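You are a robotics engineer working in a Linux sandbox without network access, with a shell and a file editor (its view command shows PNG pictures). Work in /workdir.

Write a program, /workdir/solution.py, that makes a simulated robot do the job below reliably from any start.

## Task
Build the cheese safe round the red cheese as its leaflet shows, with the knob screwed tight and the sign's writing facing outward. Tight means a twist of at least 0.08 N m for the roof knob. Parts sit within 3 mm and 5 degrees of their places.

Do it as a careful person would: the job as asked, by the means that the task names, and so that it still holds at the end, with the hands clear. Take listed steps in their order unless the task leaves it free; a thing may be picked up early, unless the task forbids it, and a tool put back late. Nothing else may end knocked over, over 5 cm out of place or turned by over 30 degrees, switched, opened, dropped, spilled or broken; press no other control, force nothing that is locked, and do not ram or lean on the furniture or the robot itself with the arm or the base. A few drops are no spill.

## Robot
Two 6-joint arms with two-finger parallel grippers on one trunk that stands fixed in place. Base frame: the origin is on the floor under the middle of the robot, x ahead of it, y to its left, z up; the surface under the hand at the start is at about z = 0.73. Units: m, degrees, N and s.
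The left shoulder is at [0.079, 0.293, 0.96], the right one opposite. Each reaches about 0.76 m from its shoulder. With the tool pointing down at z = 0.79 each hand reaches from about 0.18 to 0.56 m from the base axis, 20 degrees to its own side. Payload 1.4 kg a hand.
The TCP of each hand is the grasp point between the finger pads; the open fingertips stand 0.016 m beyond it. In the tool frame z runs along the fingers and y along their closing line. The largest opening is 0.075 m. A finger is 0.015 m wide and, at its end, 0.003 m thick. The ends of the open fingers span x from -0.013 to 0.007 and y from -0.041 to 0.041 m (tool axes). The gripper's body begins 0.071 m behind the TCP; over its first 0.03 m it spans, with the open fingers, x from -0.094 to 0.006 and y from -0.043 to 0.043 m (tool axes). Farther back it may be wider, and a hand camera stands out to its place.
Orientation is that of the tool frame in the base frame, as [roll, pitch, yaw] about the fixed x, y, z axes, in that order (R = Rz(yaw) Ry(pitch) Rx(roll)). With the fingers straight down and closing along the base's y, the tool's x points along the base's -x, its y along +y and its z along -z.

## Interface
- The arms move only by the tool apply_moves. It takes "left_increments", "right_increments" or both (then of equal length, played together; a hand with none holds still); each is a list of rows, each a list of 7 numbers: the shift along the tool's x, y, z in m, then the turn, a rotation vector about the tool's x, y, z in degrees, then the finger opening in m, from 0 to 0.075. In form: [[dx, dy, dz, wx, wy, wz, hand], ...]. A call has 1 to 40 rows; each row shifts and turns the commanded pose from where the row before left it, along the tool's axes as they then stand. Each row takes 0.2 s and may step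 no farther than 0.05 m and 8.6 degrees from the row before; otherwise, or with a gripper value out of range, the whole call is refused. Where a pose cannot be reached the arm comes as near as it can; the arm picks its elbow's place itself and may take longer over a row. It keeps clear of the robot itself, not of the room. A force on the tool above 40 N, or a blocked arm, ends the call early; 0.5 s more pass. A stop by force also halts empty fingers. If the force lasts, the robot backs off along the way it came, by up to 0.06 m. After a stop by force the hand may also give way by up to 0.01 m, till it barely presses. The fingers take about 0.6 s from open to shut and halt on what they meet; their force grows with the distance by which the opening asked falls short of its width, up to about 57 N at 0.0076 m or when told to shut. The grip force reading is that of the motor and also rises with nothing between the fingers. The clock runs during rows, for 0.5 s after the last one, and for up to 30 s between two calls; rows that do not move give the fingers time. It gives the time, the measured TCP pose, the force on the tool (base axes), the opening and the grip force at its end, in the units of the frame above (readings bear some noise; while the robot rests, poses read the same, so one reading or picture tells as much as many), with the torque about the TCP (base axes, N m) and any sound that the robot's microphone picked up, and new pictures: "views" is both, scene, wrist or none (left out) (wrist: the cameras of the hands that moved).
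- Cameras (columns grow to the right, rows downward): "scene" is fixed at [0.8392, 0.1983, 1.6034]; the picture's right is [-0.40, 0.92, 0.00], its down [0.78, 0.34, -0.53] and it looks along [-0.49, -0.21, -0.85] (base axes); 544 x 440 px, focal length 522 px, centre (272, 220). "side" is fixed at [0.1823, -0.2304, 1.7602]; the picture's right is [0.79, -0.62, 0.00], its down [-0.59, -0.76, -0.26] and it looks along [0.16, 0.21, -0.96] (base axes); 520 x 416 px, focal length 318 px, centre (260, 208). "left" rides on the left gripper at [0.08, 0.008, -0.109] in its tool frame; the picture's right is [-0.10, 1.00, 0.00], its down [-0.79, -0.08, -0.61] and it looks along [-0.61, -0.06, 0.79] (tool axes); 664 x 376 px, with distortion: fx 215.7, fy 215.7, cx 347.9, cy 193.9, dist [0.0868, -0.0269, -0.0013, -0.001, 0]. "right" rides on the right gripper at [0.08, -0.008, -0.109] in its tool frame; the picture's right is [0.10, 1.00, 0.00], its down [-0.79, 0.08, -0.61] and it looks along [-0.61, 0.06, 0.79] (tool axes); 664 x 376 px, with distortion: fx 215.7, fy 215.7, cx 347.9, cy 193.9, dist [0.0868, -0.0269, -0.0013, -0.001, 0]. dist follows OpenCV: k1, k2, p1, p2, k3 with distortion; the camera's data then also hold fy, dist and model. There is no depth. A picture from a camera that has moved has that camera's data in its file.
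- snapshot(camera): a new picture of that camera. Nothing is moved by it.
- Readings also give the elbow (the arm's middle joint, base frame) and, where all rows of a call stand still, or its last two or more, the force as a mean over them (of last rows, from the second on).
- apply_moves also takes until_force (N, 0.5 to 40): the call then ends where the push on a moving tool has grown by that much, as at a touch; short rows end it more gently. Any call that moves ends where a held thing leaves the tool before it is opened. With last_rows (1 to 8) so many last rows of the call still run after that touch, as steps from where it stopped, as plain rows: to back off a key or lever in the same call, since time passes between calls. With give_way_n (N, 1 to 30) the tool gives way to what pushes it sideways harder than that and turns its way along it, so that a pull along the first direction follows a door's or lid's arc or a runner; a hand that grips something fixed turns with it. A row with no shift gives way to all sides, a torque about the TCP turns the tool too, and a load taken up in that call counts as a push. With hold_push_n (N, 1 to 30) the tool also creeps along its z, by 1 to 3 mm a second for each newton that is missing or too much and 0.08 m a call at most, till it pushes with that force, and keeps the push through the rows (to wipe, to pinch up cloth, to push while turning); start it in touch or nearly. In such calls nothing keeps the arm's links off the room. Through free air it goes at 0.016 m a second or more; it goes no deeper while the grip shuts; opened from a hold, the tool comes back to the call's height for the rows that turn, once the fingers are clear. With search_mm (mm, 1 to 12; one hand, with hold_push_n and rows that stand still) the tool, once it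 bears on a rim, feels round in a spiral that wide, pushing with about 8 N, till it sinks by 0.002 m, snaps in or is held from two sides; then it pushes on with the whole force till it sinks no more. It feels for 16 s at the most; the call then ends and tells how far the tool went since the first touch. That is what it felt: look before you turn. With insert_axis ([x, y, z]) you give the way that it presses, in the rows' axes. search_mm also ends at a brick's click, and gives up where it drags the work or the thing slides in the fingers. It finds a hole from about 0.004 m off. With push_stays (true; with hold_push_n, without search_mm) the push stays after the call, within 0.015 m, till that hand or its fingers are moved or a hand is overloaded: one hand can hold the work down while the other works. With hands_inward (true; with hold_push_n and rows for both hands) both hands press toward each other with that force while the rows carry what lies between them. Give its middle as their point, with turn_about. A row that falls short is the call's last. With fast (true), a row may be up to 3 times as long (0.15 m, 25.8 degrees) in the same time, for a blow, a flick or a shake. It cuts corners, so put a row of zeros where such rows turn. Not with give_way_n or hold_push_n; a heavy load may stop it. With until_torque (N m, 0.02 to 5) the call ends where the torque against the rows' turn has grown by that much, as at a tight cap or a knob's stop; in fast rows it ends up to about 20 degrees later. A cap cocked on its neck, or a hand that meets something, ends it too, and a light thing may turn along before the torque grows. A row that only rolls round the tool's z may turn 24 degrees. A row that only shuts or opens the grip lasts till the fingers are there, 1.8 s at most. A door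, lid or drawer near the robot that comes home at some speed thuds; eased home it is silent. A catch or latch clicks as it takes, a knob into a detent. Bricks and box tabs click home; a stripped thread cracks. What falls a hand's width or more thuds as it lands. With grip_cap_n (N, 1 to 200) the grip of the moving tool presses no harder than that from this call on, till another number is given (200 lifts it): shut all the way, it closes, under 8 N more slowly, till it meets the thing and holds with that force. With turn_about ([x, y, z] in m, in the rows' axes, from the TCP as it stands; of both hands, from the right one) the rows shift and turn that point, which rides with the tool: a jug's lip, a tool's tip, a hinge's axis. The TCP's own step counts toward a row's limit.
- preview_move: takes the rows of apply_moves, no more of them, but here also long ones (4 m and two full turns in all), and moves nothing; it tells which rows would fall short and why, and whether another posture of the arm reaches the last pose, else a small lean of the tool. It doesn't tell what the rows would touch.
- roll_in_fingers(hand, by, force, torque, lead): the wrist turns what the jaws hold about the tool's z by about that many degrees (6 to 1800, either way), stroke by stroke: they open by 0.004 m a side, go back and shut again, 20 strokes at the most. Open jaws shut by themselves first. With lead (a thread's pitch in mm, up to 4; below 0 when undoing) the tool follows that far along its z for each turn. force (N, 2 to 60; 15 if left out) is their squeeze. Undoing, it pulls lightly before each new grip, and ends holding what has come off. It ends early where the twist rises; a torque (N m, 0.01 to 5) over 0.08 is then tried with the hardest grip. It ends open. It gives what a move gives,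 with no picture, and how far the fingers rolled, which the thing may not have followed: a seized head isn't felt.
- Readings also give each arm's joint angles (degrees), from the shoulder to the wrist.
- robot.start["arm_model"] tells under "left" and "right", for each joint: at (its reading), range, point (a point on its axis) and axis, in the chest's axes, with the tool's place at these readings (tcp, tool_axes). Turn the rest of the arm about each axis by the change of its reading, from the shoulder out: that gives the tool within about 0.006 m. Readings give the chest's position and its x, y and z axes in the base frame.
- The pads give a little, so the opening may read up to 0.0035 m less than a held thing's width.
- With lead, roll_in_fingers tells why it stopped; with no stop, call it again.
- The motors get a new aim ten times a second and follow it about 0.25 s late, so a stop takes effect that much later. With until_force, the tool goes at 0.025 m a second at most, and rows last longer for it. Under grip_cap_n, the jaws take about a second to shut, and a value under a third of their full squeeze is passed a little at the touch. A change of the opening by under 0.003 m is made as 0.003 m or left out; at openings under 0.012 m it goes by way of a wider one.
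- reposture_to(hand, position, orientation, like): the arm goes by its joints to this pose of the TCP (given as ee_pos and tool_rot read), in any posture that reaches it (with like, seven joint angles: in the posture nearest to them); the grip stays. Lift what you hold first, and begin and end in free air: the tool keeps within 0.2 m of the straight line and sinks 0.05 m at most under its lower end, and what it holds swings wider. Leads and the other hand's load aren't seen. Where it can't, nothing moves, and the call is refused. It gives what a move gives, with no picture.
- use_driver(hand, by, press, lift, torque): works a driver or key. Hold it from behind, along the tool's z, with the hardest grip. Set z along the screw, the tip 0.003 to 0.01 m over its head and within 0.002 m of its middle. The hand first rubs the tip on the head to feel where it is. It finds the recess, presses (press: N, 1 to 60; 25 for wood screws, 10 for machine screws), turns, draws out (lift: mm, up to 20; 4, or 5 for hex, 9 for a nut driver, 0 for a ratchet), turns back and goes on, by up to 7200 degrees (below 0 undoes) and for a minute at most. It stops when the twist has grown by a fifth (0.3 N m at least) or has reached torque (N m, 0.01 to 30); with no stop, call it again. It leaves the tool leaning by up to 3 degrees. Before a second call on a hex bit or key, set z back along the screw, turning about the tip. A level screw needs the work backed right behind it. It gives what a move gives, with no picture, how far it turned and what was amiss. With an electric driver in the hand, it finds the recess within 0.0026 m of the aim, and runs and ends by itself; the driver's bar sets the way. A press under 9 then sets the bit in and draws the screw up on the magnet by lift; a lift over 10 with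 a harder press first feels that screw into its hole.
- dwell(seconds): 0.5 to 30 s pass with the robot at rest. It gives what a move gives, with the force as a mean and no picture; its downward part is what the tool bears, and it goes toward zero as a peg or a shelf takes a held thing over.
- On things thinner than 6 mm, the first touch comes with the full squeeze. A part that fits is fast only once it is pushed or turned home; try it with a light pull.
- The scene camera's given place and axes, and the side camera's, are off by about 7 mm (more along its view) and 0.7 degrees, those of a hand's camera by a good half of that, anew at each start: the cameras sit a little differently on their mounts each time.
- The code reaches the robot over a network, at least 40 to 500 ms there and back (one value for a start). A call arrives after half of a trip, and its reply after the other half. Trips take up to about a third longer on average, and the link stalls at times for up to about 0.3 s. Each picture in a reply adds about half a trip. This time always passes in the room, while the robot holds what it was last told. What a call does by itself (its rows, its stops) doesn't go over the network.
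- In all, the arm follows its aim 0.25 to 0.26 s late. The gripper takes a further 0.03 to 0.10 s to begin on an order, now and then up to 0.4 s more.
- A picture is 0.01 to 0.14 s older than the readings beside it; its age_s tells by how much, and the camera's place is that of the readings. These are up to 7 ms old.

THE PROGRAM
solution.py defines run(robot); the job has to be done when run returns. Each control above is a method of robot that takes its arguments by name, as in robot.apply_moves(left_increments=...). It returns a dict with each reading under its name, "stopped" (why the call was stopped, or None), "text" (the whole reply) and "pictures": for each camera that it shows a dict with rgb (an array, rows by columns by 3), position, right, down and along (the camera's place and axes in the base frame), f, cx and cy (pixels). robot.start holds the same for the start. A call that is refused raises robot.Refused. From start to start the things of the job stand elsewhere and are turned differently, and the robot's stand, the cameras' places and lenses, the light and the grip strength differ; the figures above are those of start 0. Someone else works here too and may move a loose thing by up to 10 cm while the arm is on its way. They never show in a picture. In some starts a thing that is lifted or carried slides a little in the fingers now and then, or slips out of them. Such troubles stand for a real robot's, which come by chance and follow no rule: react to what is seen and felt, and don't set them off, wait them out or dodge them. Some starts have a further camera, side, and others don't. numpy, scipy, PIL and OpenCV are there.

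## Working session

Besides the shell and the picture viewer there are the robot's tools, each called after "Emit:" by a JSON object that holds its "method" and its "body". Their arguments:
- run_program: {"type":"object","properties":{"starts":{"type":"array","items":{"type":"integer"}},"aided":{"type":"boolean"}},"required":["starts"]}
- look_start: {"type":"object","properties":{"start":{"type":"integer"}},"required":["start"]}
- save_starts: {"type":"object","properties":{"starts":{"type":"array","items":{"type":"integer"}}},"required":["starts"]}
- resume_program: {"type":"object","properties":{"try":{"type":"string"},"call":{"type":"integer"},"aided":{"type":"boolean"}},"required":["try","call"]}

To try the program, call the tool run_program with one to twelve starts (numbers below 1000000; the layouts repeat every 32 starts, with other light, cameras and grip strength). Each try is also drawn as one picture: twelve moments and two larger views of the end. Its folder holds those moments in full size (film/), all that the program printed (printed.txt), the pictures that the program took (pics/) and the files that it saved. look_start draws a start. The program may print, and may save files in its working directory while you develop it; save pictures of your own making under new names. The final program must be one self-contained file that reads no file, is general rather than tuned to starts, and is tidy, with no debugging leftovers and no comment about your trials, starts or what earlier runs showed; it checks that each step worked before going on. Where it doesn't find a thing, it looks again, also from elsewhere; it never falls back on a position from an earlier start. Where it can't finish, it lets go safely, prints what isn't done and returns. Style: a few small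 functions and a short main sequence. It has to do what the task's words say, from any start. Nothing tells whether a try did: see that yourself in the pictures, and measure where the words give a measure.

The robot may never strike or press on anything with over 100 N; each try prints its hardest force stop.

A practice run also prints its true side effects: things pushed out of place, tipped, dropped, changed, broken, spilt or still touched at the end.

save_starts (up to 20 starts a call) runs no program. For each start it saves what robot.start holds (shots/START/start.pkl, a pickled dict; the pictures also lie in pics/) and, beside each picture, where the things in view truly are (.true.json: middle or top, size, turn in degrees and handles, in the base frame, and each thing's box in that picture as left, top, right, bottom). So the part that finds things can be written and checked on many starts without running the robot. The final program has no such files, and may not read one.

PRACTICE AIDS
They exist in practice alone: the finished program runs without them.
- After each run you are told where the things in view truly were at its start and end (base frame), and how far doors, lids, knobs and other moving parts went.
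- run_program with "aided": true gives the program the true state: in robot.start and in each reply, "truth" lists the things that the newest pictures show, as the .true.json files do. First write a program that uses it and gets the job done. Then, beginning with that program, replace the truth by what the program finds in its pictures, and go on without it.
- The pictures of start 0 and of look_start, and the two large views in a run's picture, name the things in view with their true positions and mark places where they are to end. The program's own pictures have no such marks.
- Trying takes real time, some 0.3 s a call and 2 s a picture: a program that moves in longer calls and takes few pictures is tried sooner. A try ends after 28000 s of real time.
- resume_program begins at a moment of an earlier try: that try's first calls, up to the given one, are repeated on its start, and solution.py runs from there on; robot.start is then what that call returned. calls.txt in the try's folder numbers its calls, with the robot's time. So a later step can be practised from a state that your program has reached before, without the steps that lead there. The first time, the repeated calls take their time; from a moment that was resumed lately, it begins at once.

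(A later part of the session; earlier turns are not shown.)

```bash
cd /workdir && cat src/e_bench.py src/f_hands.py
```

```text
# ---------------------------------------------------------------- looking

GRIPPED, SLID = spread([1, .5, 1], [.5, .7, .7]), spread([3, .7, 3], [.7, 4, 1])


class Bench:
    """The arms, and what is known of the things on the table."""

    def __init__(self, robot):
        self.robot = robot
        self.left, self.right = self.arms = Arm(robot, 'left'), Arm(robot, 'right')
        self.board, self.base = Part('board', BENCH, at()), Part('base', BASE, at())
        self.posts = [Part('post', POST, at(70, 133 + 58 * k, 28, yaw), .3) for k, yaw in enumerate((180, -90, 0, -90))]
        self.screens = [Part('screen', SCREEN, at(-32 - 46 * k, 252, 13), .2) for k in range(4)]
        self.roof, self.sign = Part('roof', ROOF, at(30, -218, 21.4), 1.8), Part('sign', SIGN, at(-175, 117, 12), .3)
        self.dish, self.cheese = Part('dish', DISH, weight=.6), Part('cheese', CHEESE, weight=1)
        self.knob = Part('knob', KNOB, weight=.1)
        self.parts = [self.board, self.base, self.dish, self.cheese, *self.posts, *self.screens, self.roof, self.knob, self.sign]
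        self.safe = [self.base]

    def shapes(self, test=lambda part: True):
        return [(part.solids, part.pose) for part in self.parts if part.pose is not None and test(part)]

    def hands(self):
        return [arm.shape() for arm in self.arms]

    def picture(self, arm):
        return View(self.robot.snapshot(camera=arm.side)['pictures'][arm.side], arm.camera())

    def look(self, arm, view=None):
        """Takes a picture and finds the camera's true pose in it from the landmarks."""
        view = view or self.picture(arm)
        marks, others = self.shapes(lambda p: p.landmark), self.shapes(lambda p: not p.landmark) + self.hands()
        doubt = arm.expect(arm.camera)[1] + np.diag(spread(.7, .2) ** 2)
        fit = Fit(view, marks, others, view.camera, doubt * 2)
        view.located = fit.match > .3 and fit.count > 60
        if view.located:
            arm.learn(arm.camera, view.camera @ inv(twist(fit.twist)), fit.information)
        view.camera = arm.camera()
        return view

    def seat_camera(self, arm, view):
        """Finds from the fingers' outline how the camera sits on the hand."""
        def seat(errors):
            return arm.mount @ twist(errors[arm.SEAT])
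        view.camera = arm.camera()
        fit = Fit(view, [arm.shape()], [], view.camera, arm.expect(seat)[1] + np.diag(spread(.5, .05) ** 2), 3)
        if fit.match > .35:
            arm.learn(seat, seat(arm.errors) @ inv(twist(fit.twist)), fit.information / 4)
        view.camera = arm.camera()

    def find_board(self, arm):
        """Roughly, by its green; then by its edges. Tells whether it was found."""
        view = self.picture(arm)
        self.seat_camera(arm, view)
        colour = tint(cv2.blur(view.rgb, (3, 3)))
        green = np.where((colour[..., 0] < -.06) & (colour[..., 1] > .08), 1, -1).astype(np.float32)
        grid = np.mgrid[:len(green):4, :green.shape[1]:4][::-1].transpose(1, 2, 0).astype(float)
        hidden = cast(self.hands(), view.camera[:3, 3], view.rays(grid.reshape(-1, 2)))[1].reshape(grid.shape[:2]) >= 0
        green *= cv2.resize((~hidden & view.shows(grid)).astype(np.float32), green.shape[::-1])
        spots = np.mgrid[-255:165:12, -380:400:12, 10:11].reshape(3, -1).T
        seen = cast(self.shapes(), view.camera[:3, 3], unit(spots - view.camera[:3, 3]))[3]
        expected = np.where(seen[:, 1] > seen[:, 0], 1, -.6)
        local, root = apply(inv(view.camera), spots), np.linalg.cholesky(arm.expect(arm.camera)[1])

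        def score(steps, stage):
            twists = steps @ root.T
            points = (local - twists[:, None, :3]) @ Rotation.from_rotvec(twists[:, 3:]).as_matrix()
            soft = cv2.GaussianBlur(green, (0, 0), 1 + 10 * .7 ** stage)
            values = cv2.remap(soft, view.project(points).astype(np.float32), None, cv2.INTER_LINEAR)
            return (values * expected).mean(1) - .001 * (steps ** 2).sum(1)
        view.camera = view.camera @ twist(root @ best_of(score, 6, 12, 500))
        pivot = pose(place=(-50, 0, 10))
        fit = Fit(view, self.shapes(), [(arm.shape()[0], view.camera @ inv(arm.camera()) @ arm.tool())], pivot, spread(5, 1.5))
        if fit.match > .42 and fit.count > 200:
            arm.learn(arm.camera, inv(fit.move) @ view.camera, np.diag(spread(1.5, .3) ** -2))
            view.camera = arm.camera()
            return self.look(arm, view).located
        return False

    def refit(self, view, parts, doubt, least=.3):
        """Fits parts that move as one to a picture, by a twist in the first one's frame. Gives the fit, or None."""
        others = self.shapes(lambda p: p not in parts) + self.hands()
        fit = Fit(view, [(p.solids, p.pose) for p in parts], others, parts[0].pose, doubt, 2.5)
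        if fit.match < least:
            return None
        for part in parts:
            part.pose = fit.move @ part.pose
        return fit

    def follow(self, view, arm, drops=()):
        """Fits what the arm holds to a picture, also where it has slid down in the fingers. Gives the match."""
        part, tool = arm.held, arm.tool()
        others = self.shapes(lambda p: p is not part) + self.hands()
        guesses = [(part.pose, part.doubt)] + [(raised(part.pose, -drop), SLID) for drop in drops]
        fits = [Fit(view, [(part.solids, T)], others, tool, doubt, 2.5) for T, doubt in guesses]
        k = np.argmax([fit.match - .04 * (k > 0) for k, fit in enumerate(fits)])
        if fits[k].match > .4 and fits[k].count > 30:
            part.pose, part.doubt = fits[k].move @ guesses[k][0], fits[k].doubt + np.diag(GRIPPED ** 2) / 9
            part.grip = inv(tool) @ part.pose
        return fits[k].match

    def watch(self, arm, both=False):
        """Brings the poses of the safe and of what the arm holds up to date, by its own camera or by both."""
        view = self.look(arm)
        self.refit(view, self.safe, spread([.7, .7, .1], [.05, .05, .3]))
        match = self.follow(view, arm, (0, 6, 12, 18))
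        if both:
            view = self.look(self.right if arm is self.left else self.left)
            others = self.shapes(lambda p: p not in self.safe) + self.hands()
            fit = Fit(view, self.shapes(lambda p: p in self.safe), others, self.base.pose, spread(1, .3), 2.5)
            if fit.match > .3:
                view.camera = inv(fit.move) @ view.camera
                self.follow(view, arm)
        return match

    def room(self, arm, tool, opening=None, but=()):
        """How clear the hand, with what it holds, would be of all else."""
        ours = [(hand_shape(round(arm.width if opening is None else opening)), tool)]
        if arm.held:
            ours.append((arm.held.solids, tool @ arm.held.grip))
        others = [other.shape() for other in self.arms if other is not arm]
        return clearance(ours, self.shapes(lambda p: p is not arm.held and p not in but) + others)

    def travel(self, arm, goal):
        """Goes to the goal by the lowest way that is clear."""
        start = arm.aimed()
        wanted = min(15, self.room(arm, start) - 2, self.room(arm, goal) - 2)
        best, most = None, min(wanted, 4)
        for height in (0, 100, 140, 180, 220, 260, 300):
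            up, down = ([arm.within_reach(raised(T, z - T[2, 3])) for z in np.arange(height, T[2, 3] + 10, -30)]
                        for T in (start, goal))
            commands = arm.route([T for T in up[::-1] + down if T is not None] + [goal], 32)
            q, least = arm.q, wanted
            for command in commands:
                q = arm.settle(arm.chain, command, q)
                least = min(least, self.room(arm, arm.true_chain(q)[0]))
                if least < most:
                    break
            else:
                best, most = commands, least
                if least >= wanted:
                    break
        if best is None:
            raise Failed('no clear way for the %s arm' % arm.side)
        if not arm.play(best):
            raise Failed('the %s arm was stopped on its way' % arm.side)


# ---------------------------------------------------------------- handling

DOWN = np.array([0, 0, -1.])
SPIRAL = [(0, 0)] * 2 + [(.55 * k ** .5 * np.cos(2.4 * k), .55 * k ** .5 * np.sin(2.4 * k)) for k in range(2, 26)]


def best_grip(bench, arm, part, grips, seats, opening, rise):
    """Of the tool poses in the part's frame and of its seats, the pair that is easiest to reach and most clear."""
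    def merit(T, rise):
        ease = min(arm.ease(T), arm.ease(raised(T, rise)))
        room = bench.room(arm, T, opening, [part]) if ease > 2 else -1
        return min(ease, 16) + 2 * min(room, 10) if room > 1.5 else -99
    best, least = None, 0
    for grip in grips:
        here = merit(part.pose @ grip, 40)
        for seat in seats if here > least else ():
            both = min(here, merit(seat @ grip, rise)) - .1 * np.degrees(np.arccos(np.clip(-grip[2, 2], -1, 1)))
            if both > least:
                best, least = (grip, seat), both
    if best is None:
        raise Failed('no way to hold the ' + part.name)
    log('grip', part.name, best[0][:3, 3].round(), 'lean %.0f' % np.degrees(np.arccos(-best[0][2, 2])), 'head %.0f %.0f' % tuple(np.degrees(np.arctan2(-(T @ best[0])[0, 1], (T @ best[0])[1, 1])) for T in (part.pose, best[1])), 'merit %.0f' % least)
    return best


def close_in(bench, arm, goal, within=1.2):
    """Brings the tool to the goal in free air, and checks it in a picture."""
    arm.slide(goal)
    arm.steady()
    bench.look(arm)
    if norm(gap(arm.tool(), goal)[:3]) > within:
        arm.correct(goal)


def pick(bench, arm, part, grip, width, opening, squeeze=200):
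    """Grips the part, which is that wide, with the tool at this pose in its frame."""
    arm.opening = opening
    bench.travel(arm, raised(part.pose @ grip, 40))
    bench.refit(bench.look(arm), [part], spread([1, 1, .3], .5))
    close_in(bench, arm, part.pose @ grip)
    arm.fingers(0, grip_cap_n=squeeze)
    if abs(arm.width - width) > 4:
        raise Failed('the fingers missed the ' + part.name)
    bench.look(arm)
    arm.held, part.landmark, part.doubt = part, False, GRIPPED
    part.grip = inv(arm.tool()) @ part.pose


def lift(bench, arm, height):
    arm.slide(raised(arm.aimed(), height), pace=6)
    bench.watch(arm)


def holding(arm, place, force=0):
    """The command that keeps the held part at this pose while it presses down with that force."""
    return arm.pressing(place @ inv(arm.held.grip), force * DOWN, place[:3, 3])


def enter(bench, arm, seat, depth, sunk=3):
    """Hops round with the held part till it sinks into the mouth of its seat (in the base's frame), depth above it."""
    part = arm.held
    bench.travel(arm, raised(bench.base.pose @ seat, depth + 14) @ inv(part.grip))
    for k, (x, y) in enumerate(SPIRAL):
        if k % 3 == 0:
            arm.play(line(arm.command, holding(arm, raised(bench.base.pose @ seat, depth + 11)), 8))
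            arm.steady()
            bench.watch(arm, both=True)
        mouth = bench.base.pose @ at(x, y, depth) @ seat
        top, low, end = holding(arm, raised(mouth, 11)), holding(arm, raised(mouth, -3)), holding(arm, raised(mouth, -3), 1.5)
        arm.play(line(arm.command, top, 8) + arm.shake_out(top) + line(top, low, 3) + line(low, end, 4))
        log('hop', k, show(gap(mouth, part.pose)))
        if part.pose[2, 3] > mouth[2, 3] - sunk:
            circle = [holding(arm, at(3.5 * np.cos(a), 3.5 * np.sin(a), -3) @ mouth, 1) for a in np.arange(0, 10, .8)]
            arm.play(circle + [end])
            log('hop stirred', k, show(gap(mouth, part.pose)))
        if part.pose[2, 3] < mouth[2, 3] - sunk:
            return
    raise Failed('the %s does not go in' % part.name)


def press_home(bench, arm, seat, force):
    """Slides the held part down to its seat and presses it home."""
    home = bench.base.pose @ seat
    way = [holding(arm, T, 2.5) for T in line(arm.held.pose, home, 5)]
    arm.play(line(arm.command, way[0], 5) + way[1:] + line(way[-1], holding(arm, home, force), 6))
    log('pressed', show(gap(home, arm.held.pose)))
    arm.play(line(arm.command, holding(arm, home, 1), 10))


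def let_go(bench, arm, opening, rise=40):
    part, arm.held = arm.held, None
    arm.fingers(opening)
    arm.slide(raised(arm.tool(), rise))
    return part


def settled(bench, arm, part, seat):
    """Tells whether the part is seen at its seat; it then counts as a piece of the safe."""
    view = bench.look(arm)
    bench.refit(view, bench.safe, spread([2, 2, .1], [.05, .05, 1]))
    home = bench.base.pose @ seat
    part.pose = home
    fit = bench.refit(view, [part], spread([1, 1, 3], 1.5), .35)
    log('settled', part.name, fit and fit.match, show(gap(home, part.pose)), off(part))
    if fit and norm(fit.twist[:3]) < 2.5 and norm(fit.twist[3:]) < np.radians(3.5):
        part.landmark = True
        bench.safe.append(part)
        return True
    return False
```

```bash
cd /workdir && cat src/g_steps.py src/h_main.py src/dev.py; cat build.sh res.sh hl.sh dr.sh dry.py dry_patch.py lib.py
```

```text
# ---------------------------------------------------------------- the steps

def survey(bench):
    for arm in bench.arms:
        arm.move(aim((-140, 30 + 170 * arm.sign, 230), -15 * arm.sign, 15))
        if not bench.find_board(arm):
            raise Failed('the board is not found')
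    bench.right.move(aim((-200, -300, 230), 0, 15))
    bench.look(bench.right)


def draw_base(bench):
    """Draws the base toward the left arm, by a fingertip in a socket, till that arm reaches all round it."""
    arm, base = bench.left, bench.base
    shoulder = arm.true_chain(arm.q)[2][0, :2]
    way = base.pose[:3, :3] @ unit(np.array([-.64, .77, 0]))
    far = apply(base.pose, [PITCH, -PITCH, 0])
    length = next((s for s in range(0, 90, 5) if norm((far + s * way)[:2] - shoulder) < 560), 90)
    log('drag', length)
    if length < 15:
        return
    arm.opening = 0
    hooks = [aim((-PITCH, PITCH, BASE_TOP - 6), heading, lean) @ at(z=-16) for lean in range(5, 40, 5) for heading in (-45, -20)]
    hook = base.pose @ best_grip(bench, arm, base, hooks, [at(*length * way) @ base.pose], 0, 25)[0]
    bench.travel(arm, raised(hook, 22))
    close_in(bench, arm, raised(hook, 18))
    arm.slide(hook, pace=4)
    pulls = []
    for s in range(0, length + 1, 5):
        T = at(*(s * way)) @ hook
        pulls.append(arm.pressing(T, 8 * way + 1.5 * DOWN, apply(T, [0, 0, 14])))
    arm.play(line(arm.command, pulls[0], 4) + pulls[1:])
    moved = gap(hook, arm.tool())
    log('moved', show(moved))
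    shift = apply(arm.tool(), [0, 0, 14]) - apply(hook, [0, 0, 14]) - 3 * way
    arm.play(line(arm.command, arm.pressing(at(*shift[:2]) @ hook), 8))
    arm.slide(raised(arm.aimed(), 30))
    base.landmark = False
    for part in bench.safe:
        part.pose = at(*shift[:2]) @ part.pose
    bench.travel(arm, arm.within_reach(base.pose @ aim((0, 30, 150), -30, 15)))
    view = bench.look(arm)
    if not bench.refit(view, bench.safe, spread([5, 5, .1], [.05, .05, 4])):
        raise Failed('the base is lost')
    base.landmark = True
    log('base', show(gap(at(), base.pose)), truth('base'))


def stand_by(bench, arm):
    """Puts the idle hand where its camera sees the safe from the side."""
    arm.opening = 0
    bench.travel(arm, arm.within_reach(bench.base.pose @ aim((-40, 225 * arm.sign, 150), -30 * arm.sign, 35)))


def fit_post(bench, k):
    arm, post, (a, b) = bench.left, bench.posts[k], CORNERS[k]
    if k == 0: stand_by(bench, bench.right)
    seat = at(PITCH * a, PITCH * b, BASE_TOP, np.degrees(np.arctan2(b, a)) + 135)
    grips = [aim((0, 0, 74), heading, lean) for lean in range(10, 76, 5) for heading in (0, 90, 180, 270)]
    grip, _ = best_grip(bench, arm, post, grips, [bench.base.pose @ seat], 45, 35)
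    pick(bench, arm, post, grip, 23, 45)
    lift(bench, arm, 35)
    enter(bench, arm, seat, TENON)
    press_home(bench, arm, seat, 6)
    let_go(bench, arm, 45)
    if not settled(bench, arm, post, seat):
        log('the post is not seated'); post.landmark = True; bench.safe.append(post)


def fit_screen(bench, k):
    arm, screen = bench.left, bench.screens[k]
    side = (0, -90, 90, 180)[k]
    seats = [at(yaw=side) @ at(PITCH, 0, BASE_TOP, yaw) for yaw in (0, 180)]
    grips = [aim((0, -s * shift, 88), 90 * s, lean) for shift in (0, 18) for lean in range(10, 71, 5) for s in (-1, 1)]
    grip, home = best_grip(bench, arm, screen, grips, [bench.base.pose @ seat for seat in seats], 24, 105)
    seat = inv(bench.base.pose) @ home
    pick(bench, arm, screen, grip, 6, 24)
    lift(bench, arm, 35)
    enter(bench, arm, seat, POST_LENGTH)
    press_home(bench, arm, seat, 6)
    let_go(bench, arm, 24)
    if not settled(bench, arm, screen, seat):
        log('the screen is not seated'); screen.landmark = True; bench.safe.append(screen)


def fit_roof(bench):
    arm, roof, seat = bench.right, bench.roof, at(z=POST_TOP)
    stand_by(bench, bench.left)
    grips = [aim((0, 0, 20.5), heading, lean) @ at(z=-11) for lean in range(5, 51, 5) for heading in (20, 40, 0)]
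    grip, _ = best_grip(bench, arm, roof, grips, [bench.base.pose @ seat], 24, 30)
    pick(bench, arm, roof, grip, 3.5, 24)
    lift(bench, arm, 20)
    enter(bench, arm, seat, 6.5)
    press_home(bench, arm, seat, 5)
    let_go(bench, arm, 24)
    if not settled(bench, arm, roof, seat):
        log('the roof is not seated'); roof.landmark = True; bench.safe.append(roof)


def sweep(arm, place):
    """The grip's lean and the widest run of headings, clockwise, at which the arm reaches this place."""
    best = 0, []
    for lean in range(10, 46, 5):
        run = [h for h in range(60, -125, -5) if arm.ease(aim(place, h, lean)) > 8]
        run = max(np.split(run, np.flatnonzero(np.diff(run) < -5) + 1), key=len)
        if len(run) > len(best[1]) + 1:
            best = lean, run
    return best


def fit_knob(bench):
    arm, knob, seat = bench.left, bench.knob, at(z=POST_TOP + 12)
    stand_by(bench, bench.right)
    locate(bench, knob)
    lean, run = sweep(arm, apply(bench.base.pose @ seat, [0, 0, 45]))
    log('grip sweep', lean, run[0], run[-1])
    grips = [aim((0, 0, 24), heading, lean) for heading in range(0, 360, 20)]
    grip, _ = best_grip(bench, arm, knob, grips, [knob.pose], 55, 40)
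    pick(bench, arm, knob, grip, 31, 55, 20)
    knob.pose = knob.pose @ at(yaw=np.degrees(np.arctan2(-grip[0, 1], grip[1, 1])))
    knob.grip = inv(arm.tool()) @ knob.pose
    lift(bench, arm, 30)
    place = apply(bench.base.pose, seat[:3, 3])
    bench.travel(arm, at(*place, run[0]) @ at(z=26) @ inv(knob.grip))
    for _ in range(2):
        arm.play(line(arm.command, holding(arm, at(*apply(bench.base.pose, seat[:3, 3]), run[0]) @ at(z=22)), 8))
        arm.steady()
        bench.watch(arm, both=True)
    place = apply(bench.base.pose, seat[:3, 3])
    top, low, end = [holding(arm, at(*place, run[0]) @ at(z=z), f) for z, f in ((22, 0), (9, 0), (9, 2.5))]
    arm.play(line(arm.command, top, 8) + arm.shake_out(top) + line(top, low, 3) + line(low, end, 4))
    log('hop knob', show(gap(at(*place, run[0]), knob.pose)), off(knob))
    bench.watch(arm, both=True)
    height = 9
    for stroke in range(5):
        arm.play([holding(arm, at(*place, h) @ at(z=height), 2.5) for h in run])
        log('hop stroke', show(gap(at(*place, run[-1]), knob.pose)), off(knob))
        bench.watch(arm, both=True)
        height = knob.pose[2, 3] - place[2]
        arm.play(line(arm.command, holding(arm, at(*place, run[-1]) @ at(z=height), -1.2), 4))
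        log('hop pulled', show(gap(at(*place, run[-1]), knob.pose)), off(knob))
        arm.play(line(arm.command, holding(arm, at(*place, run[-1]) @ at(z=height)), 4))
        arm.fingers(50)
        arm.play([holding(arm, at(*place, h) @ at(z=height)) for h in run[::-1]])
        arm.fingers(0)
    let_go(bench, arm, 55)


def fit_sign(bench):
    arm, sign, seat = bench.left, bench.sign, at(-89, 0, 22)
    grips = [aim((0, 0, 36), 0, lean) for lean in range(35, 71, 5)]
    grip, _ = best_grip(bench, arm, sign, grips, [bench.base.pose @ seat], 70, 30)
    pick(bench, arm, sign, grip, 51, 70)
    lift(bench, arm, 30)
    enter(bench, arm, seat, 12)
    press_home(bench, arm, seat, 6)
    let_go(bench, arm, 70, 15)
    settled(bench, arm, sign, seat)


STEPS = [('looking round', survey), ('drawing the base near', draw_base),
         *[('post %d' % (k + 1), fit_post, k) for k in range(4)],
         *[('screen %d' % (k + 1), fit_screen, k) for k in range(4)],
         ('roof', fit_roof), ('knob', fit_knob), ('sign', fit_sign)]


def run(robot):
    bench = Bench(robot)
    for name, step, *details in STEPS:
        step(bench, *details)

# ======== development harness ========
import time as _time, pickle as _pickle, os as _os
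np.set_printoptions(precision=2, suppress=True, linewidth=200)
_LOG = open('dev.log', 'w'); _N = [0]; _T0 = _time.time(); _CALL = [0]; TRUTH = {}
def log(*a):
    print('[%d]' % _CALL[0], *a, file=_LOG); _LOG.flush()
def show(x): return np.r_[x[:3], np.degrees(x[3:])]
_fit_init = Fit.__init__
def _fit(self, view, tracked, others, frame, doubt, *a, **k):
    _fit_init(self, view, tracked, others, frame, doubt, *a, **k)
    import sys
    who = sys._getframe(1).f_code.co_name
    fr = sys._getframe(1)
    if who == '<listcomp>': fr = sys._getframe(2); who = fr.f_code.co_name
    p = fr.f_locals.get('part') or (fr.f_locals.get('parts') or [None])[0]; who += ':' + p.name if p is not None else ''
    if who.startswith(('follow', 'find_part')): return
    log('   fit', getattr(view, 'n', -1), who, 'm %.2f n %d s %.1f' % (self.match, self.count, self.surprise), show(self.twist), 'sd', show(np.sqrt(np.diag(self.doubt))))
    if hasattr(view, 'n') and DRAW:
        try:
            E = Edges(view, [(s, self.move @ T) for s, T in tracked], others, 3); E.scan(4); w = E.match(np.zeros(len(E.points)), 1)[1]
            view.marks.append((who, E.pixels.astype(np.float32), w.astype(np.float32)))
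            _pickle.dump(view.marks, open('m%03d.pkl' % view.n, 'wb'))
        except Exception as e: pass
Fit.__init__ = _fit
DRAW = True
_picture = Bench.picture
def _pic(self, arm):
    view = _picture(self, arm); _N[0] += 1; view.n = _N[0]; view.marks = []
    if DRAW:
        cv2.imwrite('p%03d.png' % view.n, view.rgb[..., ::-1].astype(np.uint8))
        _pickle.dump(dict(lens=dict(f=view.f, dist=view.lens, cx=view.centre[0] + .4, cy=view.centre[1] + .4), side=arm.side, camera=view.camera, parts=[(p.name, p.pose, p.landmark, p.grip) for p in self.parts], hands=[(a.width, a.tool()) for a in self.arms], errors=arm.errors, doubt=arm.doubt, q=arm.q), open('s%03d.pkl' % view.n, 'wb'))
    log('picture', view.n, arm.side)
    return view
Bench.picture = _pic
class _Robot:
    def __init__(s, r): s._r = r; s.start = r.start; s.Refused = r.Refused; s.note(r.start)
    def note(s, r):
        if 'truth' in r:
            TRUTH['now'] = r['truth']
            for t in r['truth']:
                if t['name'] in ('roof knob', 'cheese dish', 'waxed cheese truckle'): TRUTH[t['name']] = t
            for t in r['truth']:
                if 'board' in t['name'] and 'o' not in TRUTH: TRUTH['o'] = np.array(t['centre']) * [1000, 1000, 0] + [45, -12, 730]
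    def __getattr__(s, name):
        f = getattr(s._r, name)
        def g(**k):
            r = f(**k); _CALL[0] += 1; s.note(r)
            if name != 'snapshot' and 'text' in r:
                extra = [l for l in r['text'].split('\n') if not l.startswith(('time_s', 'left_', 'right_', 'chest', 'left joints allow', 'right joints allow', 'pictures', 'truth'))]
                if extra or r.get('stopped'): log('   !!', name, r.get('stopped'), extra)
            return r
        return g
def truth(name):
    return [(np.round(np.array(t['centre']) * 1000 - TRUTH.get('o', 0)).tolist(), t['yaw'], t['tilt']) for t in TRUTH.get('now', []) + [TRUTH[k] for k in ('roof knob', 'cheese dish', 'waxed cheese truckle') if k in TRUTH] if {'cheese': 'truckle', 'roof': 'safe roof'}.get(name, name) in t['name']]
_play = Arm.play
def _p(self, commands, **o):
    ok = _play(self, commands, **o)
    log(self.side, len(commands), 'rows', o or '', 'tool', self.tool()[:3, 3], 'lag', (self.reading - self.command)[:3, 3], 'F', self.force, 'w %.1f' % self.width, 't', self.reply['time_s'])
    _REC.append((self.side, self.q, self.settle(self.chain, self.command, self.q), self.force, self.reply[self.side + '_moment'], _CALL[0], self.errors, self.width, self.reply[self.side + '_grip_force']))
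    return ok
_REC = []
Arm.play = _p
_follow = Bench.follow
def _fol(self, view, arm, *a):
    part = arm.held; before = part.pose; m = _follow(self, view, arm, *a)
    log('   follow', view.n, part.name, 'm %.2f' % m, show(gap(before, part.pose)), 'sd', show(np.sqrt(np.diag(part.doubt))) if np.ndim(part.doubt) == 2 else '', off(part))
    mark(self, view, part)
    return m
Bench.follow = _fol
def mark(self, view, part):
    if not DRAW: return
    try:
        E = Edges(view, [(part.solids, part.pose)], self.shapes(lambda p: p is not part) + self.hands(), 3); E.scan(4); w = E.match(np.zeros(len(E.points)), 1)[1]
        view.marks.append((part.name, E.pixels.astype(np.float32), w.astype(np.float32))); _pickle.dump(view.marks, open('m%03d.pkl' % view.n, 'wb'))
    except Exception: pass
def off(part):
    c = np.vstack([s.corners for s in part.solids]); c = apply(part.pose, (c.min(0) + c.max(0)) / 2)
    t = truth(part.name)
    if not t: return ''
    t = min(t, key=lambda t: norm(t[0] - c))
    return 'true-believed %s yaw %s tilt %s' % ((t[0] - c).round(1), t[1], t[2])
def _run(robot):
    import sys, types
    m = types.ModuleType('<run_path>'); m.__dict__.update(globals()); sys.modules['<run_path>'] = m
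    first, last = OPT.get('first'), OPT.get('last')
    if OPT.get('resume'):
        bench, o, _CALL[0] = _pickle.load(open(OPT['resume'], 'rb')); TRUTH['o'] = o; TRUTH['fixed'] = True
        bench.robot = robot
        for a in bench.arms: a.robot = robot; a.in_step = getattr(a, 'in_step', True)
        for p, f in zip(bench.parts, Bench(_Start(OPT['resume'])).parts): p.weight = f.weight
        for p in bench.parts: p.solids = globals()[{'board': 'BENCH'}.get(p.name, p.name.upper())]
    else: bench = Bench(robot)
    for name, step, *details in OPT.get('steps') or STEPS:
        if first and name != first: continue
        first = None
        log('=====', name, 'call', _CALL[0], 'real %.0f' % (_time.time() - _T0))
        bench.robot = bench.left.robot = bench.right.robot = None
        _pickle.dump((bench, TRUTH.get('o'), _CALL[0]), open('ck_%s.pkl' % name.replace(' ', '_'), 'wb'))
        bench.robot = bench.left.robot = bench.right.robot = robot
        if name == last: break
        step(bench, *details)
def run(robot):
    try: _run(_Robot(robot))
    except Exception:
        import traceback; log(traceback.format_exc()); print(traceback.format_exc()[-600:])
    _pickle.dump(_REC, open('rec.pkl', 'wb'))
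    log('real %.0f s' % (_time.time() - _T0))

class _Start:
    def __init__(s, _): s.start = _pickle.load(open('/workdir/shots/0/start.pkl', 'rb'))
def locate(bench, part):
    bench.picture(bench.left); bench.picture(bench.right)
    c, yaw, tilt = truth(part.name if part.name != 'cheese' else 'truckle')[0]
    part.pose = at(c[0], c[1], c[2] - {'knob': 15, 'dish': 10, 'cheese': 0}[part.name])
#!/bin/bash
# usage: build.sh [experiment file | final]
cd /workdir
if [ "$1" = final ]; then cat src/[a-h]_*.py > solution.py
else cat src/[a-h]_*.py $1 src/dev.py > solution.py; fi
python3 -m py_compile solution.py && wc -l solution.py
#!/bin/bash
# res.sh run step [last step] : build for resuming; prints the call
d=$(ls -d /workdir/runs/$1*); f=$d/ck_${2// /_}.pkl
echo -e "\nOPT = dict(resume='$f', first='$2', last='$3')" > /workdir/o.py
/workdir/build.sh o.py; grep "===== $2 call" $d/dev.log; basename $d
#!/bin/bash
# hl.sh run [extra pattern] : highlights
grep -h "=====\|hop\|pressed\|settled\|!!\|moved\|base \[\|real\|seated\|grip \|Failed\|Error${2:+\\|$2}" /workdir/runs/$1*/dev.log | sed 's/ sd \[[^]]*\]//; s/  */ /g; s/\(\.[0-9][0-9]\)[0-9]*/\1/g' | cut -c1-${W:-150}
#!/bin/bash
export OMP_NUM_THREADS=1
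python3 /workdir/dry.py "$@" 2>&1 | cut -c1-200 | sed 's/[0-9]\{8,\}//' | tr '\n' ' ' | sed 's/grip \(post\|screen\|base\) [^m]*merit/|/g; s/start/\nstart/g; s/  */ /g'; echo
# dry run: ideal robot, no pictures.  dry.py start [start ...]
import sys,json,time,traceback
from lib import *
import lib
G=lib.__dict__
V=[False]
def log(*a):
    if V[0] or str(a[0]).startswith(('grip','drag','park')): print('  ',*a)
G['log']=log; G['truth']=lambda n:''
class Fake:
    Refused=RuntimeError
    def __init__(s,k):
        s.start=pickle.load(open('shots/%d/start.pkl'%k,'rb')); s.state=dict(s.start); s.t=0; s.pics=0; s.shut={}
    def apply_moves(s,**o):
        for arm in s.b.arms:
            rows=o.get(arm.side+'_increments')
            if not rows: continue
            assert len(rows)<=40
            for r in rows:
                assert norm(r[:3])<=.05 and norm(r[3:6])<=8.6 and 0<=r[6]<=.075,r
            s.t+=.2*len(rows)+.8
            T=arm.command; q=arm.settle(arm.chain,T,arm.q)
            if q is None: q=arm.joints_for(inv(arm.board@twist(arm.errors[:6]))@T,-10)
            d=arm.side+'_'
            w=rows[-1][6]
            if w==0:
                f=sys._getframe()
                while f and 'width' not in f.f_locals: f=f.f_back
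                w=s.state[d+'grip_width'] if arm.held else f.f_locals['width']/1000 if f else 0
            s.state.update({d+'ee_pos':T[:3,3]/1000,d+'tool_rot':Rotation.from_matrix(T[:3,:3]).as_euler('xyz',degrees=True),d+'joint angles':np.degrees(np.insert(q,2,0)),d+'grip_width':w})
        return dict(s.state,stopped=None,text='')
class F: match=1; twist=np.zeros(6); move=np.eye(4); doubt=np.eye(6)*1e-4
class Vw: located=True
def look(b,arm,view=None): b.robot.pics+=1; return Vw()
Bench.look=look; Bench.refit=lambda *a,**k:F(); Bench.follow=lambda *a:1; Bench.find_board=lambda *a:True
if 'dry_patch' in sys.modules or glob.glob('dry_patch.py'): exec(open('dry_patch.py').read())
for k in sys.argv[1:]:
    if k=='-v': V[0]=True; continue
    k=int(k); r=Fake(k); b=r.b=Bench(r)
    tr={}
    for f in glob.glob('shots/%d/pics/*.true.json'%k):
        d=json.load(open(f))
        for t in d['things']: tr[t['name']]=t
    o=np.array(tr['green work board']['centre'])*[1000,1000,0]+[45,-12,730]
    for a in b.arms: a.board=at(*o)
    for p in b.parts: p.weight=0
    r.truth={n:(np.array(t['centre'])*1000-o,t) for n,t in tr.items()}
    print('start',k,o); t0=time.time()
    for name,step,*d in STEPS:
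        if V[0]: print('==',name)
        try: step(b,*d)
        except Failed as e: print('   FAILED',name,e); V[0] and traceback.print_exc(); break
    print('   sim %.0f s, %d pictures, cpu %.0f s'%(r.t,r.pics,time.time()-t0))
_pr=Arm.pressing
Arm.pressing=lambda s,goal,force=(0,0,0),point=(0,0,0): _pr(s,goal,np.array(force)*[0,0,.2],point)
_bg=G['best_grip']
def bg(bench,arm,part,grips,seats,opening,rise):
    try: return _bg(bench,arm,part,grips,seats,opening,rise)
    except Failed:
        for g in grips if V[0] else ():
            o=[(round(arm.ease(T)),round(arm.ease(raised(T,rise))),round(bench.room(arm,T,opening,[part]))) for T in [part.pose@g]+[s@g for s in seats]]
            if min(o[0][:2])>0: print('DBG',g[:3,3],(part.pose@g)[:3,2],o)
        raise
G['best_grip']=bg
def locate(bench,part):
    c,t=bench.robot.truth[{'knob':'roof knob','dish':'cheese dish','cheese':'waxed cheese truckle'}[part.name]]
    part.pose = at(c[0], c[1], c[2] - {'knob': 15, 'dish': 10, 'cheese': 0}[part.name])
G['locate']=locate; G['off']=lambda p:''
Bench.watch=lambda b,a,both=False:(look(b,a),both and look(b,a),1)[2]
import glob,pickle
exec(''.join(open(f).read() for f in sorted(glob.glob('/workdir/src/[a-h]_*.py'))))
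np.set_printoptions(precision=2, suppress=True, linewidth=200)
def show(x): return np.r_[x[:3], np.degrees(x[3:])]
class FakeRobot:
    def __init__(s,st): s.start=st
def load(run,n):
    """bench, arm, view as they were when picture n of a run was taken"""
    import re
    run=sorted(glob.glob('/workdir/runs/'+run+'*'))[0]
    k=int(re.search(r'start(\d+)',run).group(1))
    st=pickle.load(open('/workdir/shots/%d/start.pkl'%(k%32),'rb')); s=pickle.load(open(run+'/s%03d.pkl'%n,'rb'))
    b=Bench(FakeRobot(st)); arm=b.left if s['side']=='left' else b.right
    for p,(name,T,l,g) in zip(b.parts,s['parts']): p.pose,p.landmark,p.grip=T,l,g
    arm.errors,arm.doubt,arm.q=s['errors'],s['doubt'],s['q']
    for a,(w,T) in zip(b.arms,s['hands']):
        a.width=w
        if a is not arm: a.shape=lambda w=w,T=T:(hand_shape(round(w,1)),T)
    pic=dict(s.get('lens') or st['pictures'][arm.side]); pic['rgb']=cv2.imread(run+'/p%03d.png'%n)[...,::-1]
    return b,arm,View(pic,s['camera'])
```

View /workdir/start0/pics/000_scene.png

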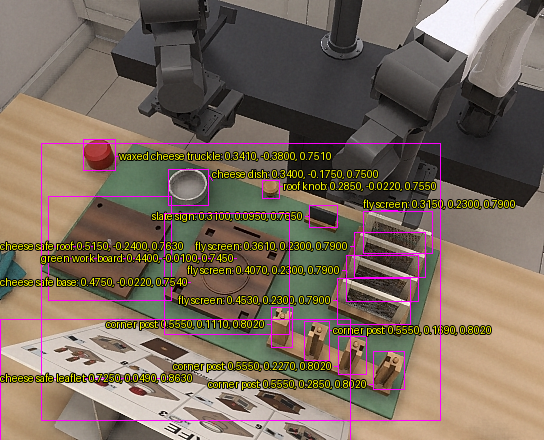

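```bash
cd /workdir && cat e6.py; cat pv.py; cat shape.py; ls runs; ls runs/019*; cat runs/019*/dev.log | head -40; cat runs/019*/printed.txt | head -30
```

```text
def probe(b):
    import re
    L, R = b.arms
    for a in b.arms: a.board = at(0, 0, 730)
    R.move(aim((300, -400, 230), 0, 15))
    for heading, lean, z in ((0, 55, 50), (0, 45, 50), (0, 30, 35), (-40, 30, 35), (-90, 30, 35), (0, 55, 110), (0, 10, 35)):
        out = []
        for y in (-100, -50, 0, 50, 100, 150, 200):
            goals = [aim((x, y, z), heading, lean) for x in range(420, 150, -10)]
            rows, c = [], L.command
            for T in [aim((380, 150, 200), heading / 2, lean)] + goals:
                st = untwist(inv(c) @ T); c = T
                rows.append([*(st[:3] / 1000).tolist(), *np.degrees(st[3:]).tolist(), .07])
            t = b.robot.preview_move(left_increments=rows)['text']
            m = re.search(r'row (\d+)[^(]*body', t)
            out.append(420 - 10 * (int(m.group(1)) - 2) if m else None)
            if y in (0, 100): log('hop text', t[:420].replace('\n', ' / '))
        log('hop first x', heading, lean, z, out)
OPT = dict(steps=[('probe', probe)])
# viewer: pv.py rundir n1 n2 ... [-c cols] [-s scale] [-r crop] [-n (no marks)]
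import sys,pickle,argparse,os,glob,cv2,numpy as np
p=argparse.ArgumentParser();p.add_argument('run');p.add_argument('n',nargs='+');p.add_argument('-c',type=int,default=2);p.add_argument('-s',type=float,default=1);p.add_argument('-r');p.add_argument('-x',action='store_true');p.add_argument('-o',default='/workdir/v/a.png')
a=p.parse_args()
run=a.run if os.path.isdir(a.run) else sorted(glob.glob('/workdir/runs/'+a.run+'*'))[0]
ns=[]
for s in a.n:
    if '-' in s: x,y=map(int,s.split('-')); ns+=list(range(x,y+1))
    else: ns.append(int(s))
ims=[]
for n in ns:
    im=cv2.imread(f'{run}/p{n:03d}.png')
    if im is None: continue
    x0=y0=0
    if a.r: x0,y0,x1,y1=map(int,a.r.split(',')); im=im[y0:y1,x0:x1]
    im=cv2.resize(im,None,fx=a.s,fy=a.s,interpolation=cv2.INTER_CUBIC)
    f=f'{run}/m{n:03d}.pkl'
    if os.path.exists(f) and not a.x:
        last={}
        for who,px,w in pickle.load(open(f,'rb')): last[who]=(px,w)
        for who,(px,w) in last.items():
            for (u,v),k in zip(px,w):
                c=((0,255,0) if who.startswith('look') else (255,255,0)) if k>.15 else (255,0,255)
                u=int(round((u-x0+.5)*a.s-.5)); v=int(round((v-y0+.5)*a.s-.5))
                if 0<=u<im.shape[1] and 0<=v<im.shape[0]:
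                    if a.s>=2: cv2.rectangle(im,(u,v),(u+1,v+1),c,-1)
                    else: im[v,u]=c
    cv2.putText(im,str(n),(3,14),0,.5,(0,255,255),1)
    ims.append(im)
while len(ims)%a.c: ims.append(0*ims[0])
cv2.imwrite(a.o,np.vstack([np.hstack(ims[k:k+a.c]) for k in range(0,len(ims),a.c)]))
# coordinate search of shape parameters over several pictures
from lib import *
def tune(make,p0,cases,doubt,steps=(1,.5,.25),fixed=()):
    p=np.array(p0,float)
    def score(p):
        sol=make(p); t=0
        for view,T,others in cases:
            f=Fit(view,[(sol,T)],others,T,doubt,2)
            E=Edges(view,[(sol,f.move@T)],others,1.5); E.scan(4)
            t+=np.minimum(E.match(np.zeros(len(E.points)),.6)[1]/.4,1).mean()
        return t/len(cases)
    best=score(p); print(p,best)
    for st in steps:
        for rep in range(2):
            for i in range(len(p)):
                if i in fixed: continue
                for d in (st,-st):
                    while True:
                        q=p.copy(); q[i]+=d; s=score(q)
                        if s>best+.001: p,best=q,s
                        else: break
        print(p,round(best,3))
    return p
def case(run,n,name,T=None):
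    b,arm,view=load(run,n); b.look(arm,view); part=[p for p in b.parts if p.name==name][0]
    return view,part.pose if T is None else T,b.shapes(lambda p:p is not part)+b.hands()
if __name__=='__main__':
    cs=[case('017',n,'knob') for n in (17,18,19,20,21)]
    K=cs[1][1]; cs+=[case('017',n,'knob',K) for n in (13,15,16)]
    tune(lambda p:[drum(p[0],p[1],0,p[2],PINE),drum(16,16,p[2],p[3],PINE),drum(16,p[4],p[3],30,PINE)],[9,9,14,26,12],cs,spread([1,1,.5],.5))
    cs=[case('017',n,'roof') for n in (8,9,14,21,23)]
    tune(lambda p:[block(0,0,80,80,0,12,WALNUT),drum(p[0],p[0],12,p[1],STEEL),*[drum(p[2],p[2],11,12.05,HOLE,p[3]*a,p[3]*b,'top') for a,b in CORNERS]],[2.5,24.5,5,63],cs,spread([1,1,.5],.3),(.5,.25))
003_start10
004_start0
005_start0
005_start21
005_start6
006_start1
007_start1
008_start1
009_start1
010_start1
011_start1
012_start7
013_start7
014_start0
014_start21
015_start21
015_start7
016_start21
016_start7
017_start21
018_start21
019_start24
calls.txt
ck_probe.pkl
dev.log
film
film.png
pics
printed.txt
rec.pkl
solution.py
[0] ===== probe call 0 real 0
[1] right 7 rows  tool [ 301.12 -398.73  230.04] lag [1.12 1.28 0.01] F [ 3.  -1.6  2.3] w 75.0 t 2.2
[2]    !! preview_move None ['left hand would fall short: row 1, 2, 3, 4, 5, 6, 7, 8, 9, 10, 11, 12, 13, 14, 15, 16, 17, 18, 19, 20, 21, 22, 23, 24, 25, 26, 27, 28 (row 1: joint 2 at its end (1 is at the shoulder); short by 0.196 m and 13.0 degrees; no clear posture reaches the last pose from here)']
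[3]    !! preview_move None ['left hand would fall short: row 1, 2, 3, 4, 5, 6, 7, 8, 9, 10, 11, 12, 13, 14, 15, 16, 17, 18, 19, 20, 21, 22, 23, 24, 25, 26, 27, 28 (row 1: joint 2 at its end (1 is at the shoulder); short by 0.196 m and 13.0 degrees; no clear posture reaches the last pose from here)']
[4]    !! preview_move None ['left hand would fall short: row 1, 2, 3, 4, 5, 6, 7, 8, 9, 10, 11, 12, 13, 14, 15, 16, 17, 18, 19, 20, 21, 22, 23, 24, 25, 26, 27, 28 (row 1: joint 2 at its end (1 is at the shoulder); short by 0.196 m and 13.0 degrees; no clear posture reaches the last pose from here)']
[4] hop text left hand would fall short: row 1, 2, 3, 4, 5, 6, 7, 8, 9, 10, 11, 12, 13, 14, 15, 16, 17, 18, 19, 20, 21, 22, 23, 24, 25, 26, 27, 28 (row 1: joint 2 at its end (1 is at the shoulder); short by 0.196 m and 13.0 degrees; no clear posture reaches the last pose from here)
[5]    !! preview_move None ['left hand would fall short: row 1, 2, 3, 4, 5, 6, 7, 8, 9, 10, 11, 12, 13, 14, 15, 16, 17, 18, 19, 20, 21, 22, 23, 24, 25, 26, 27, 28 (row 1: joint 2 at its end (1 is at the shoulder); short by 0.196 m and 13.0 degrees; no clear posture reaches the last pose from here)']
[6]    !! preview_move None ['left hand would fall short: row 1, 2, 3, 4, 5, 6, 7, 8, 9, 10, 11, 12, 13, 14, 15, 16, 17, 18, 19, 20, 21, 22, 23, 24, 25, 26, 27, 28 (row 1: joint 2 at its end (1 is at the shoulder); short by 0.196 m and 13.0 degrees; no clear posture reaches the last pose from here)']
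[6] hop text left hand would fall short: row 1, 2, 3, 4, 5, 6, 7, 8, 9, 10, 11, 12, 13, 14, 15, 16, 17, 18, 19, 20, 21, 22, 23, 24, 25, 26, 27, 28 (row 1: joint 2 at its end (1 is at the shoulder); short by 0.196 m and 13.0 degrees; no clear posture reaches the last pose from here)
[7]    !! preview_move None ['left hand would fall short: row 1, 2, 3, 4, 5, 6, 7, 8, 9, 10, 11, 12, 13, 14, 15, 16, 17, 18, 19, 20, 21, 22, 23, 24, 25, 26, 27, 28 (row 1: joint 2 at its end (1 is at the shoulder); short by 0.196 m and 13.0 degrees; no clear posture reaches the last pose from here)']
[8]    !! preview_move None ['left hand would fall short: row 1, 2, 3, 4, 5, 6, 7, 8, 9, 10, 11, 12, 13, 14, 15, 16, 17, 18, 19, 20, 21, 22, 23, 24, 25, 26, 27, 28 (row 1: joint 2 at its end (1 is at the shoulder); short by 0.196 m and 13.0 degrees; no clear posture reaches the last pose from here)']
[8] hop first x 0 55 50 [None, None, None, None, None, None, None]
[9]    !! preview_move None ['left hand would fall short: row 1, 2, 3, 4, 5, 6, 7, 8, 9, 10, 11, 12, 13, 14, 15, 16, 17, 18, 19, 20, 21, 22, 23, 24, 25, 26, 27, 28 (row 1: joint 2 at its end (1 is at the shoulder); short by 0.175 m and 10.0 degrees; no clear posture reaches the last pose from here)']
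[10]    !! preview_move None ['left hand would fall short: row 1, 2, 3, 4, 5, 6, 7, 8, 9, 10, 11, 12, 13, 14, 15, 16, 17, 18, 19, 20, 21, 22, 23, 24, 25, 26, 27, 28 (row 1: joint 2 at its end (1 is at the shoulder); short by 0.175 m and 10.0 degrees; no clear posture reaches the last pose from here)']
[11]    !! preview_move None ['left hand would fall short: row 1, 2, 3, 4, 5, 6, 7, 8, 9, 10, 11, 12, 13, 14, 15, 16, 17, 18, 19, 20, 21, 22, 23, 24, 25, 26, 27, 28 (row 1: joint 2 at its end (1 is at the shoulder); short by 0.175 m and 10.0 degrees; no clear posture reaches the last pose from here)']
[11] hop text left hand would fall short: row 1, 2, 3, 4, 5, 6, 7, 8, 9, 10, 11, 12, 13, 14, 15, 16, 17, 18, 19, 20, 21, 22, 23, 24, 25, 26, 27, 28 (row 1: joint 2 at its end (1 is at the shoulder); short by 0.175 m and 10.0 degrees; no clear posture reaches the last pose from here)
[12]    !! preview_move None ['left hand would fall short: row 1, 2, 3, 4, 5, 6, 7, 8, 9, 10, 11, 12, 13, 14, 15, 16, 17, 18, 19, 20, 21, 22, 23, 24, 25, 26, 27, 28 (row 1: joint 2 at its end (1 is at the shoulder); short by 0.175 m and 10.0 degrees; no clear posture reaches the last pose from here)']
[13]    !! preview_move None ['left hand would fall short: row 1, 2, 3, 4, 5, 6, 7, 8, 9, 10, 11, 12, 13, 14, 15, 16, 17, 18, 19, 20, 21, 22, 23, 24, 25, 26, 27, 28 (row 1: joint 2 at its end (1 is at the shoulder); short by 0.175 m and 10.0 degrees; no clear posture reaches the last pose from here)']
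[13] hop text left hand would fall short: row 1, 2, 3, 4, 5, 6, 7, 8, 9, 10, 11, 12, 13, 14, 15, 16, 17, 18, 19, 20, 21, 22, 23, 24, 25, 26, 27, 28 (row 1: joint 2 at its end (1 is at the shoulder); short by 0.175 m and 10.0 degrees; no clear posture reaches the last pose from here)
[14]    !! preview_move None ['left hand would fall short: row 1, 2, 3, 4, 5, 6, 7, 8, 9, 10, 11, 12, 13, 14, 15, 16, 17, 18, 19, 20, 21, 22, 23, 24, 25, 26, 27, 28 (row 1: joint 2 at its end (1 is at the shoulder); short by 0.175 m and 10.0 degrees; no clear posture reaches the last pose from here)']
[15]    !! preview_move None ['left hand would fall short: row 1, 2, 3, 4, 5, 6, 7, 8, 9, 10, 11, 12, 13, 14, 15, 16, 17, 18, 19, 20, 21, 22, 23, 24, 25, 26, 27, 28 (row 1: joint 2 at its end (1 is at the shoulder); short by 0.175 m and 10.0 degrees; no clear posture reaches the last pose from here)']
[15] hop first x 0 45 50 [None, None, None, None, None, None, None]
[16]    !! preview_move None ['left hand would fall short: row 1, 2, 3, 4, 5, 6, 7, 8, 9, 10, 11, 12, 13, 14, 15, 16, 17, 18, 19, 20, 21, 22, 23, 24, 25, 26, 27, 28 (row 1: joint 2 at its end (1 is at the shoulder); short by 0.156 m and 5.0 degrees; no clear posture reaches the last pose from here)']
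[17]    !! preview_move None ['left hand would fall short: row 1, 2, 3, 4, 5, 6, 7, 8, 9, 10, 11, 12, 13, 14, 15, 16, 17, 18, 19, 20, 21, 22, 23, 24, 25, 26, 27, 28 (row 1: joint 2 at its end (1 is at the shoulder); short by 0.156 m and 5.0 degrees; no clear posture reaches the last pose from here)']
[18]    !! preview_move None ['left hand would fall short: row 1, 2, 3, 4, 5, 6, 7, 8, 9, 10, 11, 12, 13, 14, 15, 16, 17, 18, 19, 20, 21, 22, 23, 24, 25, 26, 27, 28 (row 1: joint 2 at its end (1 is at the shoulder); short by 0.156 m and 5.0 degrees; no clear posture reaches the last pose from here)']
[18] hop text left hand would fall short: row 1, 2, 3, 4, 5, 6, 7, 8, 9, 10, 11, 12, 13, 14, 15, 16, 17, 18, 19, 20, 21, 22, 23, 24, 25, 26, 27, 28 (row 1: joint 2 at its end (1 is at the shoulder); short by 0.156 m and 5.0 degrees; no clear posture reaches the last pose from here)
[19]    !! preview_move None ['left hand would fall short: row 1, 2, 3, 4, 5, 6, 7, 8, 9, 10, 11, 12, 13, 14, 15, 16, 17, 18, 19, 20, 21, 22, 23, 24, 25, 26, 27, 28 (row 1: joint 2 at its end (1 is at the shoulder); short by 0.156 m and 5.0 degrees; no clear posture reaches the last pose from here)']
[20]    !! preview_move None ['left hand would fall short: row 1, 2, 3, 4, 5, 6, 7, 8, 9, 10, 11, 12, 13, 14, 15, 16, 17, 18, 19, 20, 21, 22, 23, 24, 25, 26, 27, 28 (row 1: joint 2 at its end (1 is at the shoulder); short by 0.156 m and 5.0 degrees; no clear posture reaches the last pose from here)']
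[20] hop text left hand would fall short: row 1, 2, 3, 4, 5, 6, 7, 8, 9, 10, 11, 12, 13, 14, 15, 16, 17, 18, 19, 20, 21, 22, 23, 24, 25, 26, 27, 28 (row 1: joint 2 at its end (1 is at the shoulder); short by 0.156 m and 5.0 degrees; no clear posture reaches the last pose from here)
[21]    !! preview_move None ['left hand would fall short: row 1, 2, 3, 4, 5, 6, 7, 8, 9, 10, 11, 12, 13, 14, 15, 16, 17, 18, 19, 20, 21, 22, 23, 24, 25, 26, 27, 28 (row 1: joint 2 at its end (1 is at the shoulder); short by 0.156 m and 5.0 degrees; no clear posture reaches the last pose from here)']
[22]    !! preview_move None ['left hand would fall short: row 1, 2, 3, 4, 5, 6, 7, 8, 9, 10, 11, 12, 13, 14, 15, 16, 17, 18, 19, 20, 21, 22, 23, 24, 25, 26, 27, 28 (row 1: joint 2 at its end (1 is at the shoulder); short by 0.156 m and 5.0 degrees; no clear posture reaches the last pose from here)']
[22] hop first x 0 30 35 [None, None, None, None, None, None, None]
[23]    !! preview_move None ['left hand would fall short: row 1, 2, 3, 4, 5, 6, 7, 8, 9, 10, 11, 12, 13, 14, 15, 16, 17, 18, 19, 20, 21, 22, 23, 24, 25, 26, 27, 28 (row 1: joint 2 at its end (1 is at the shoulder); short by 0.157 m and 6.0 degrees; no clear posture reaches the last pose from here)']
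[24]    !! preview_move None ['left hand would fall short: row 1, 2, 3, 4, 5, 6, 7, 8, 9, 10, 11, 12, 13, 14, 15, 16, 17, 18, 19, 20, 21, 22, 23, 24, 25, 26, 27, 28 (row 1: joint 2 at its end (1 is at the shoulder); short by 0.157 m and 6.0 degrees; no clear posture reaches the last pose from here)']
[25]    !! preview_move None ['left hand would fall short: row 1, 2, 3, 4, 5, 6, 7, 8, 9, 10, 11, 12, 13, 14, 15, 16, 17, 18, 19, 20, 21, 22, 23, 24, 25, 26, 27, 28 (row 1: joint 2 at its end (1 is at the shoulder); short by 0.157 m and 6.0 degrees; no clear posture reaches the last pose from here)']
[25] hop text left hand would fall short: row 1, 2, 3, 4, 5, 6, 7, 8, 9, 10, 11, 12, 13, 14, 15, 16, 17, 18, 19, 20, 21, 22, 23, 24, 25, 26, 27, 28 (row 1: joint 2 at its end (1 is at the shoulder); short by 0.157 m and 6.0 degrees; no clear posture reaches the last pose from here)
[26]    !! preview_move None ['left hand would fall short: row 1, 2, 3, 4, 5, 6, 7, 8, 9, 10, 11, 12, 13, 14, 15, 16, 17, 18, 19, 20, 21, 22, 23, 24, 25, 26, 27, 28 (row 1: joint 2 at its end (1 is at the shoulder); short by 0.157 m and 6.0 degrees; no clear posture reaches the last pose from here)']
[27]    !! preview_move None ['left hand would fall short: row 1, 2, 3, 4, 5, 6, 7, 8, 9, 10, 11, 12, 13, 14, 15, 16, 17, 18, 19, 20, 21, 22, 23, 24, 25, 26, 27, 28 (row 1: joint 2 at its end (1 is at the shoulder); short by 0.157 m and 6.0 degrees; no clear posture reaches the last pose from here)']
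[27] hop text left hand would fall short: row 1, 2, 3, 4, 5, 6, 7, 8, 9, 10, 11, 12, 13, 14, 15, 16, 17, 18, 19, 20, 21, 22, 23, 24, 25, 26, 27, 28 (row 1: joint 2 at its end (1 is at the shoulder); short by 0.157 m and 6.0 degrees; no clear posture reaches the last pose from here)
[28]    !! preview_move None ['left hand would fall short: row 1, 2, 3, 4, 5, 6, 7, 8, 9, 10, 11, 12, 13, 14, 15, 16, 17, 18, 19, 20, 21, 22, 23, 24, 25, 26, 27, 28 (row 1: joint 2 at its end (1 is at the shoulder); short by 0.157 m and 6.0 degrees; no clear posture reaches the last pose from here)']
```

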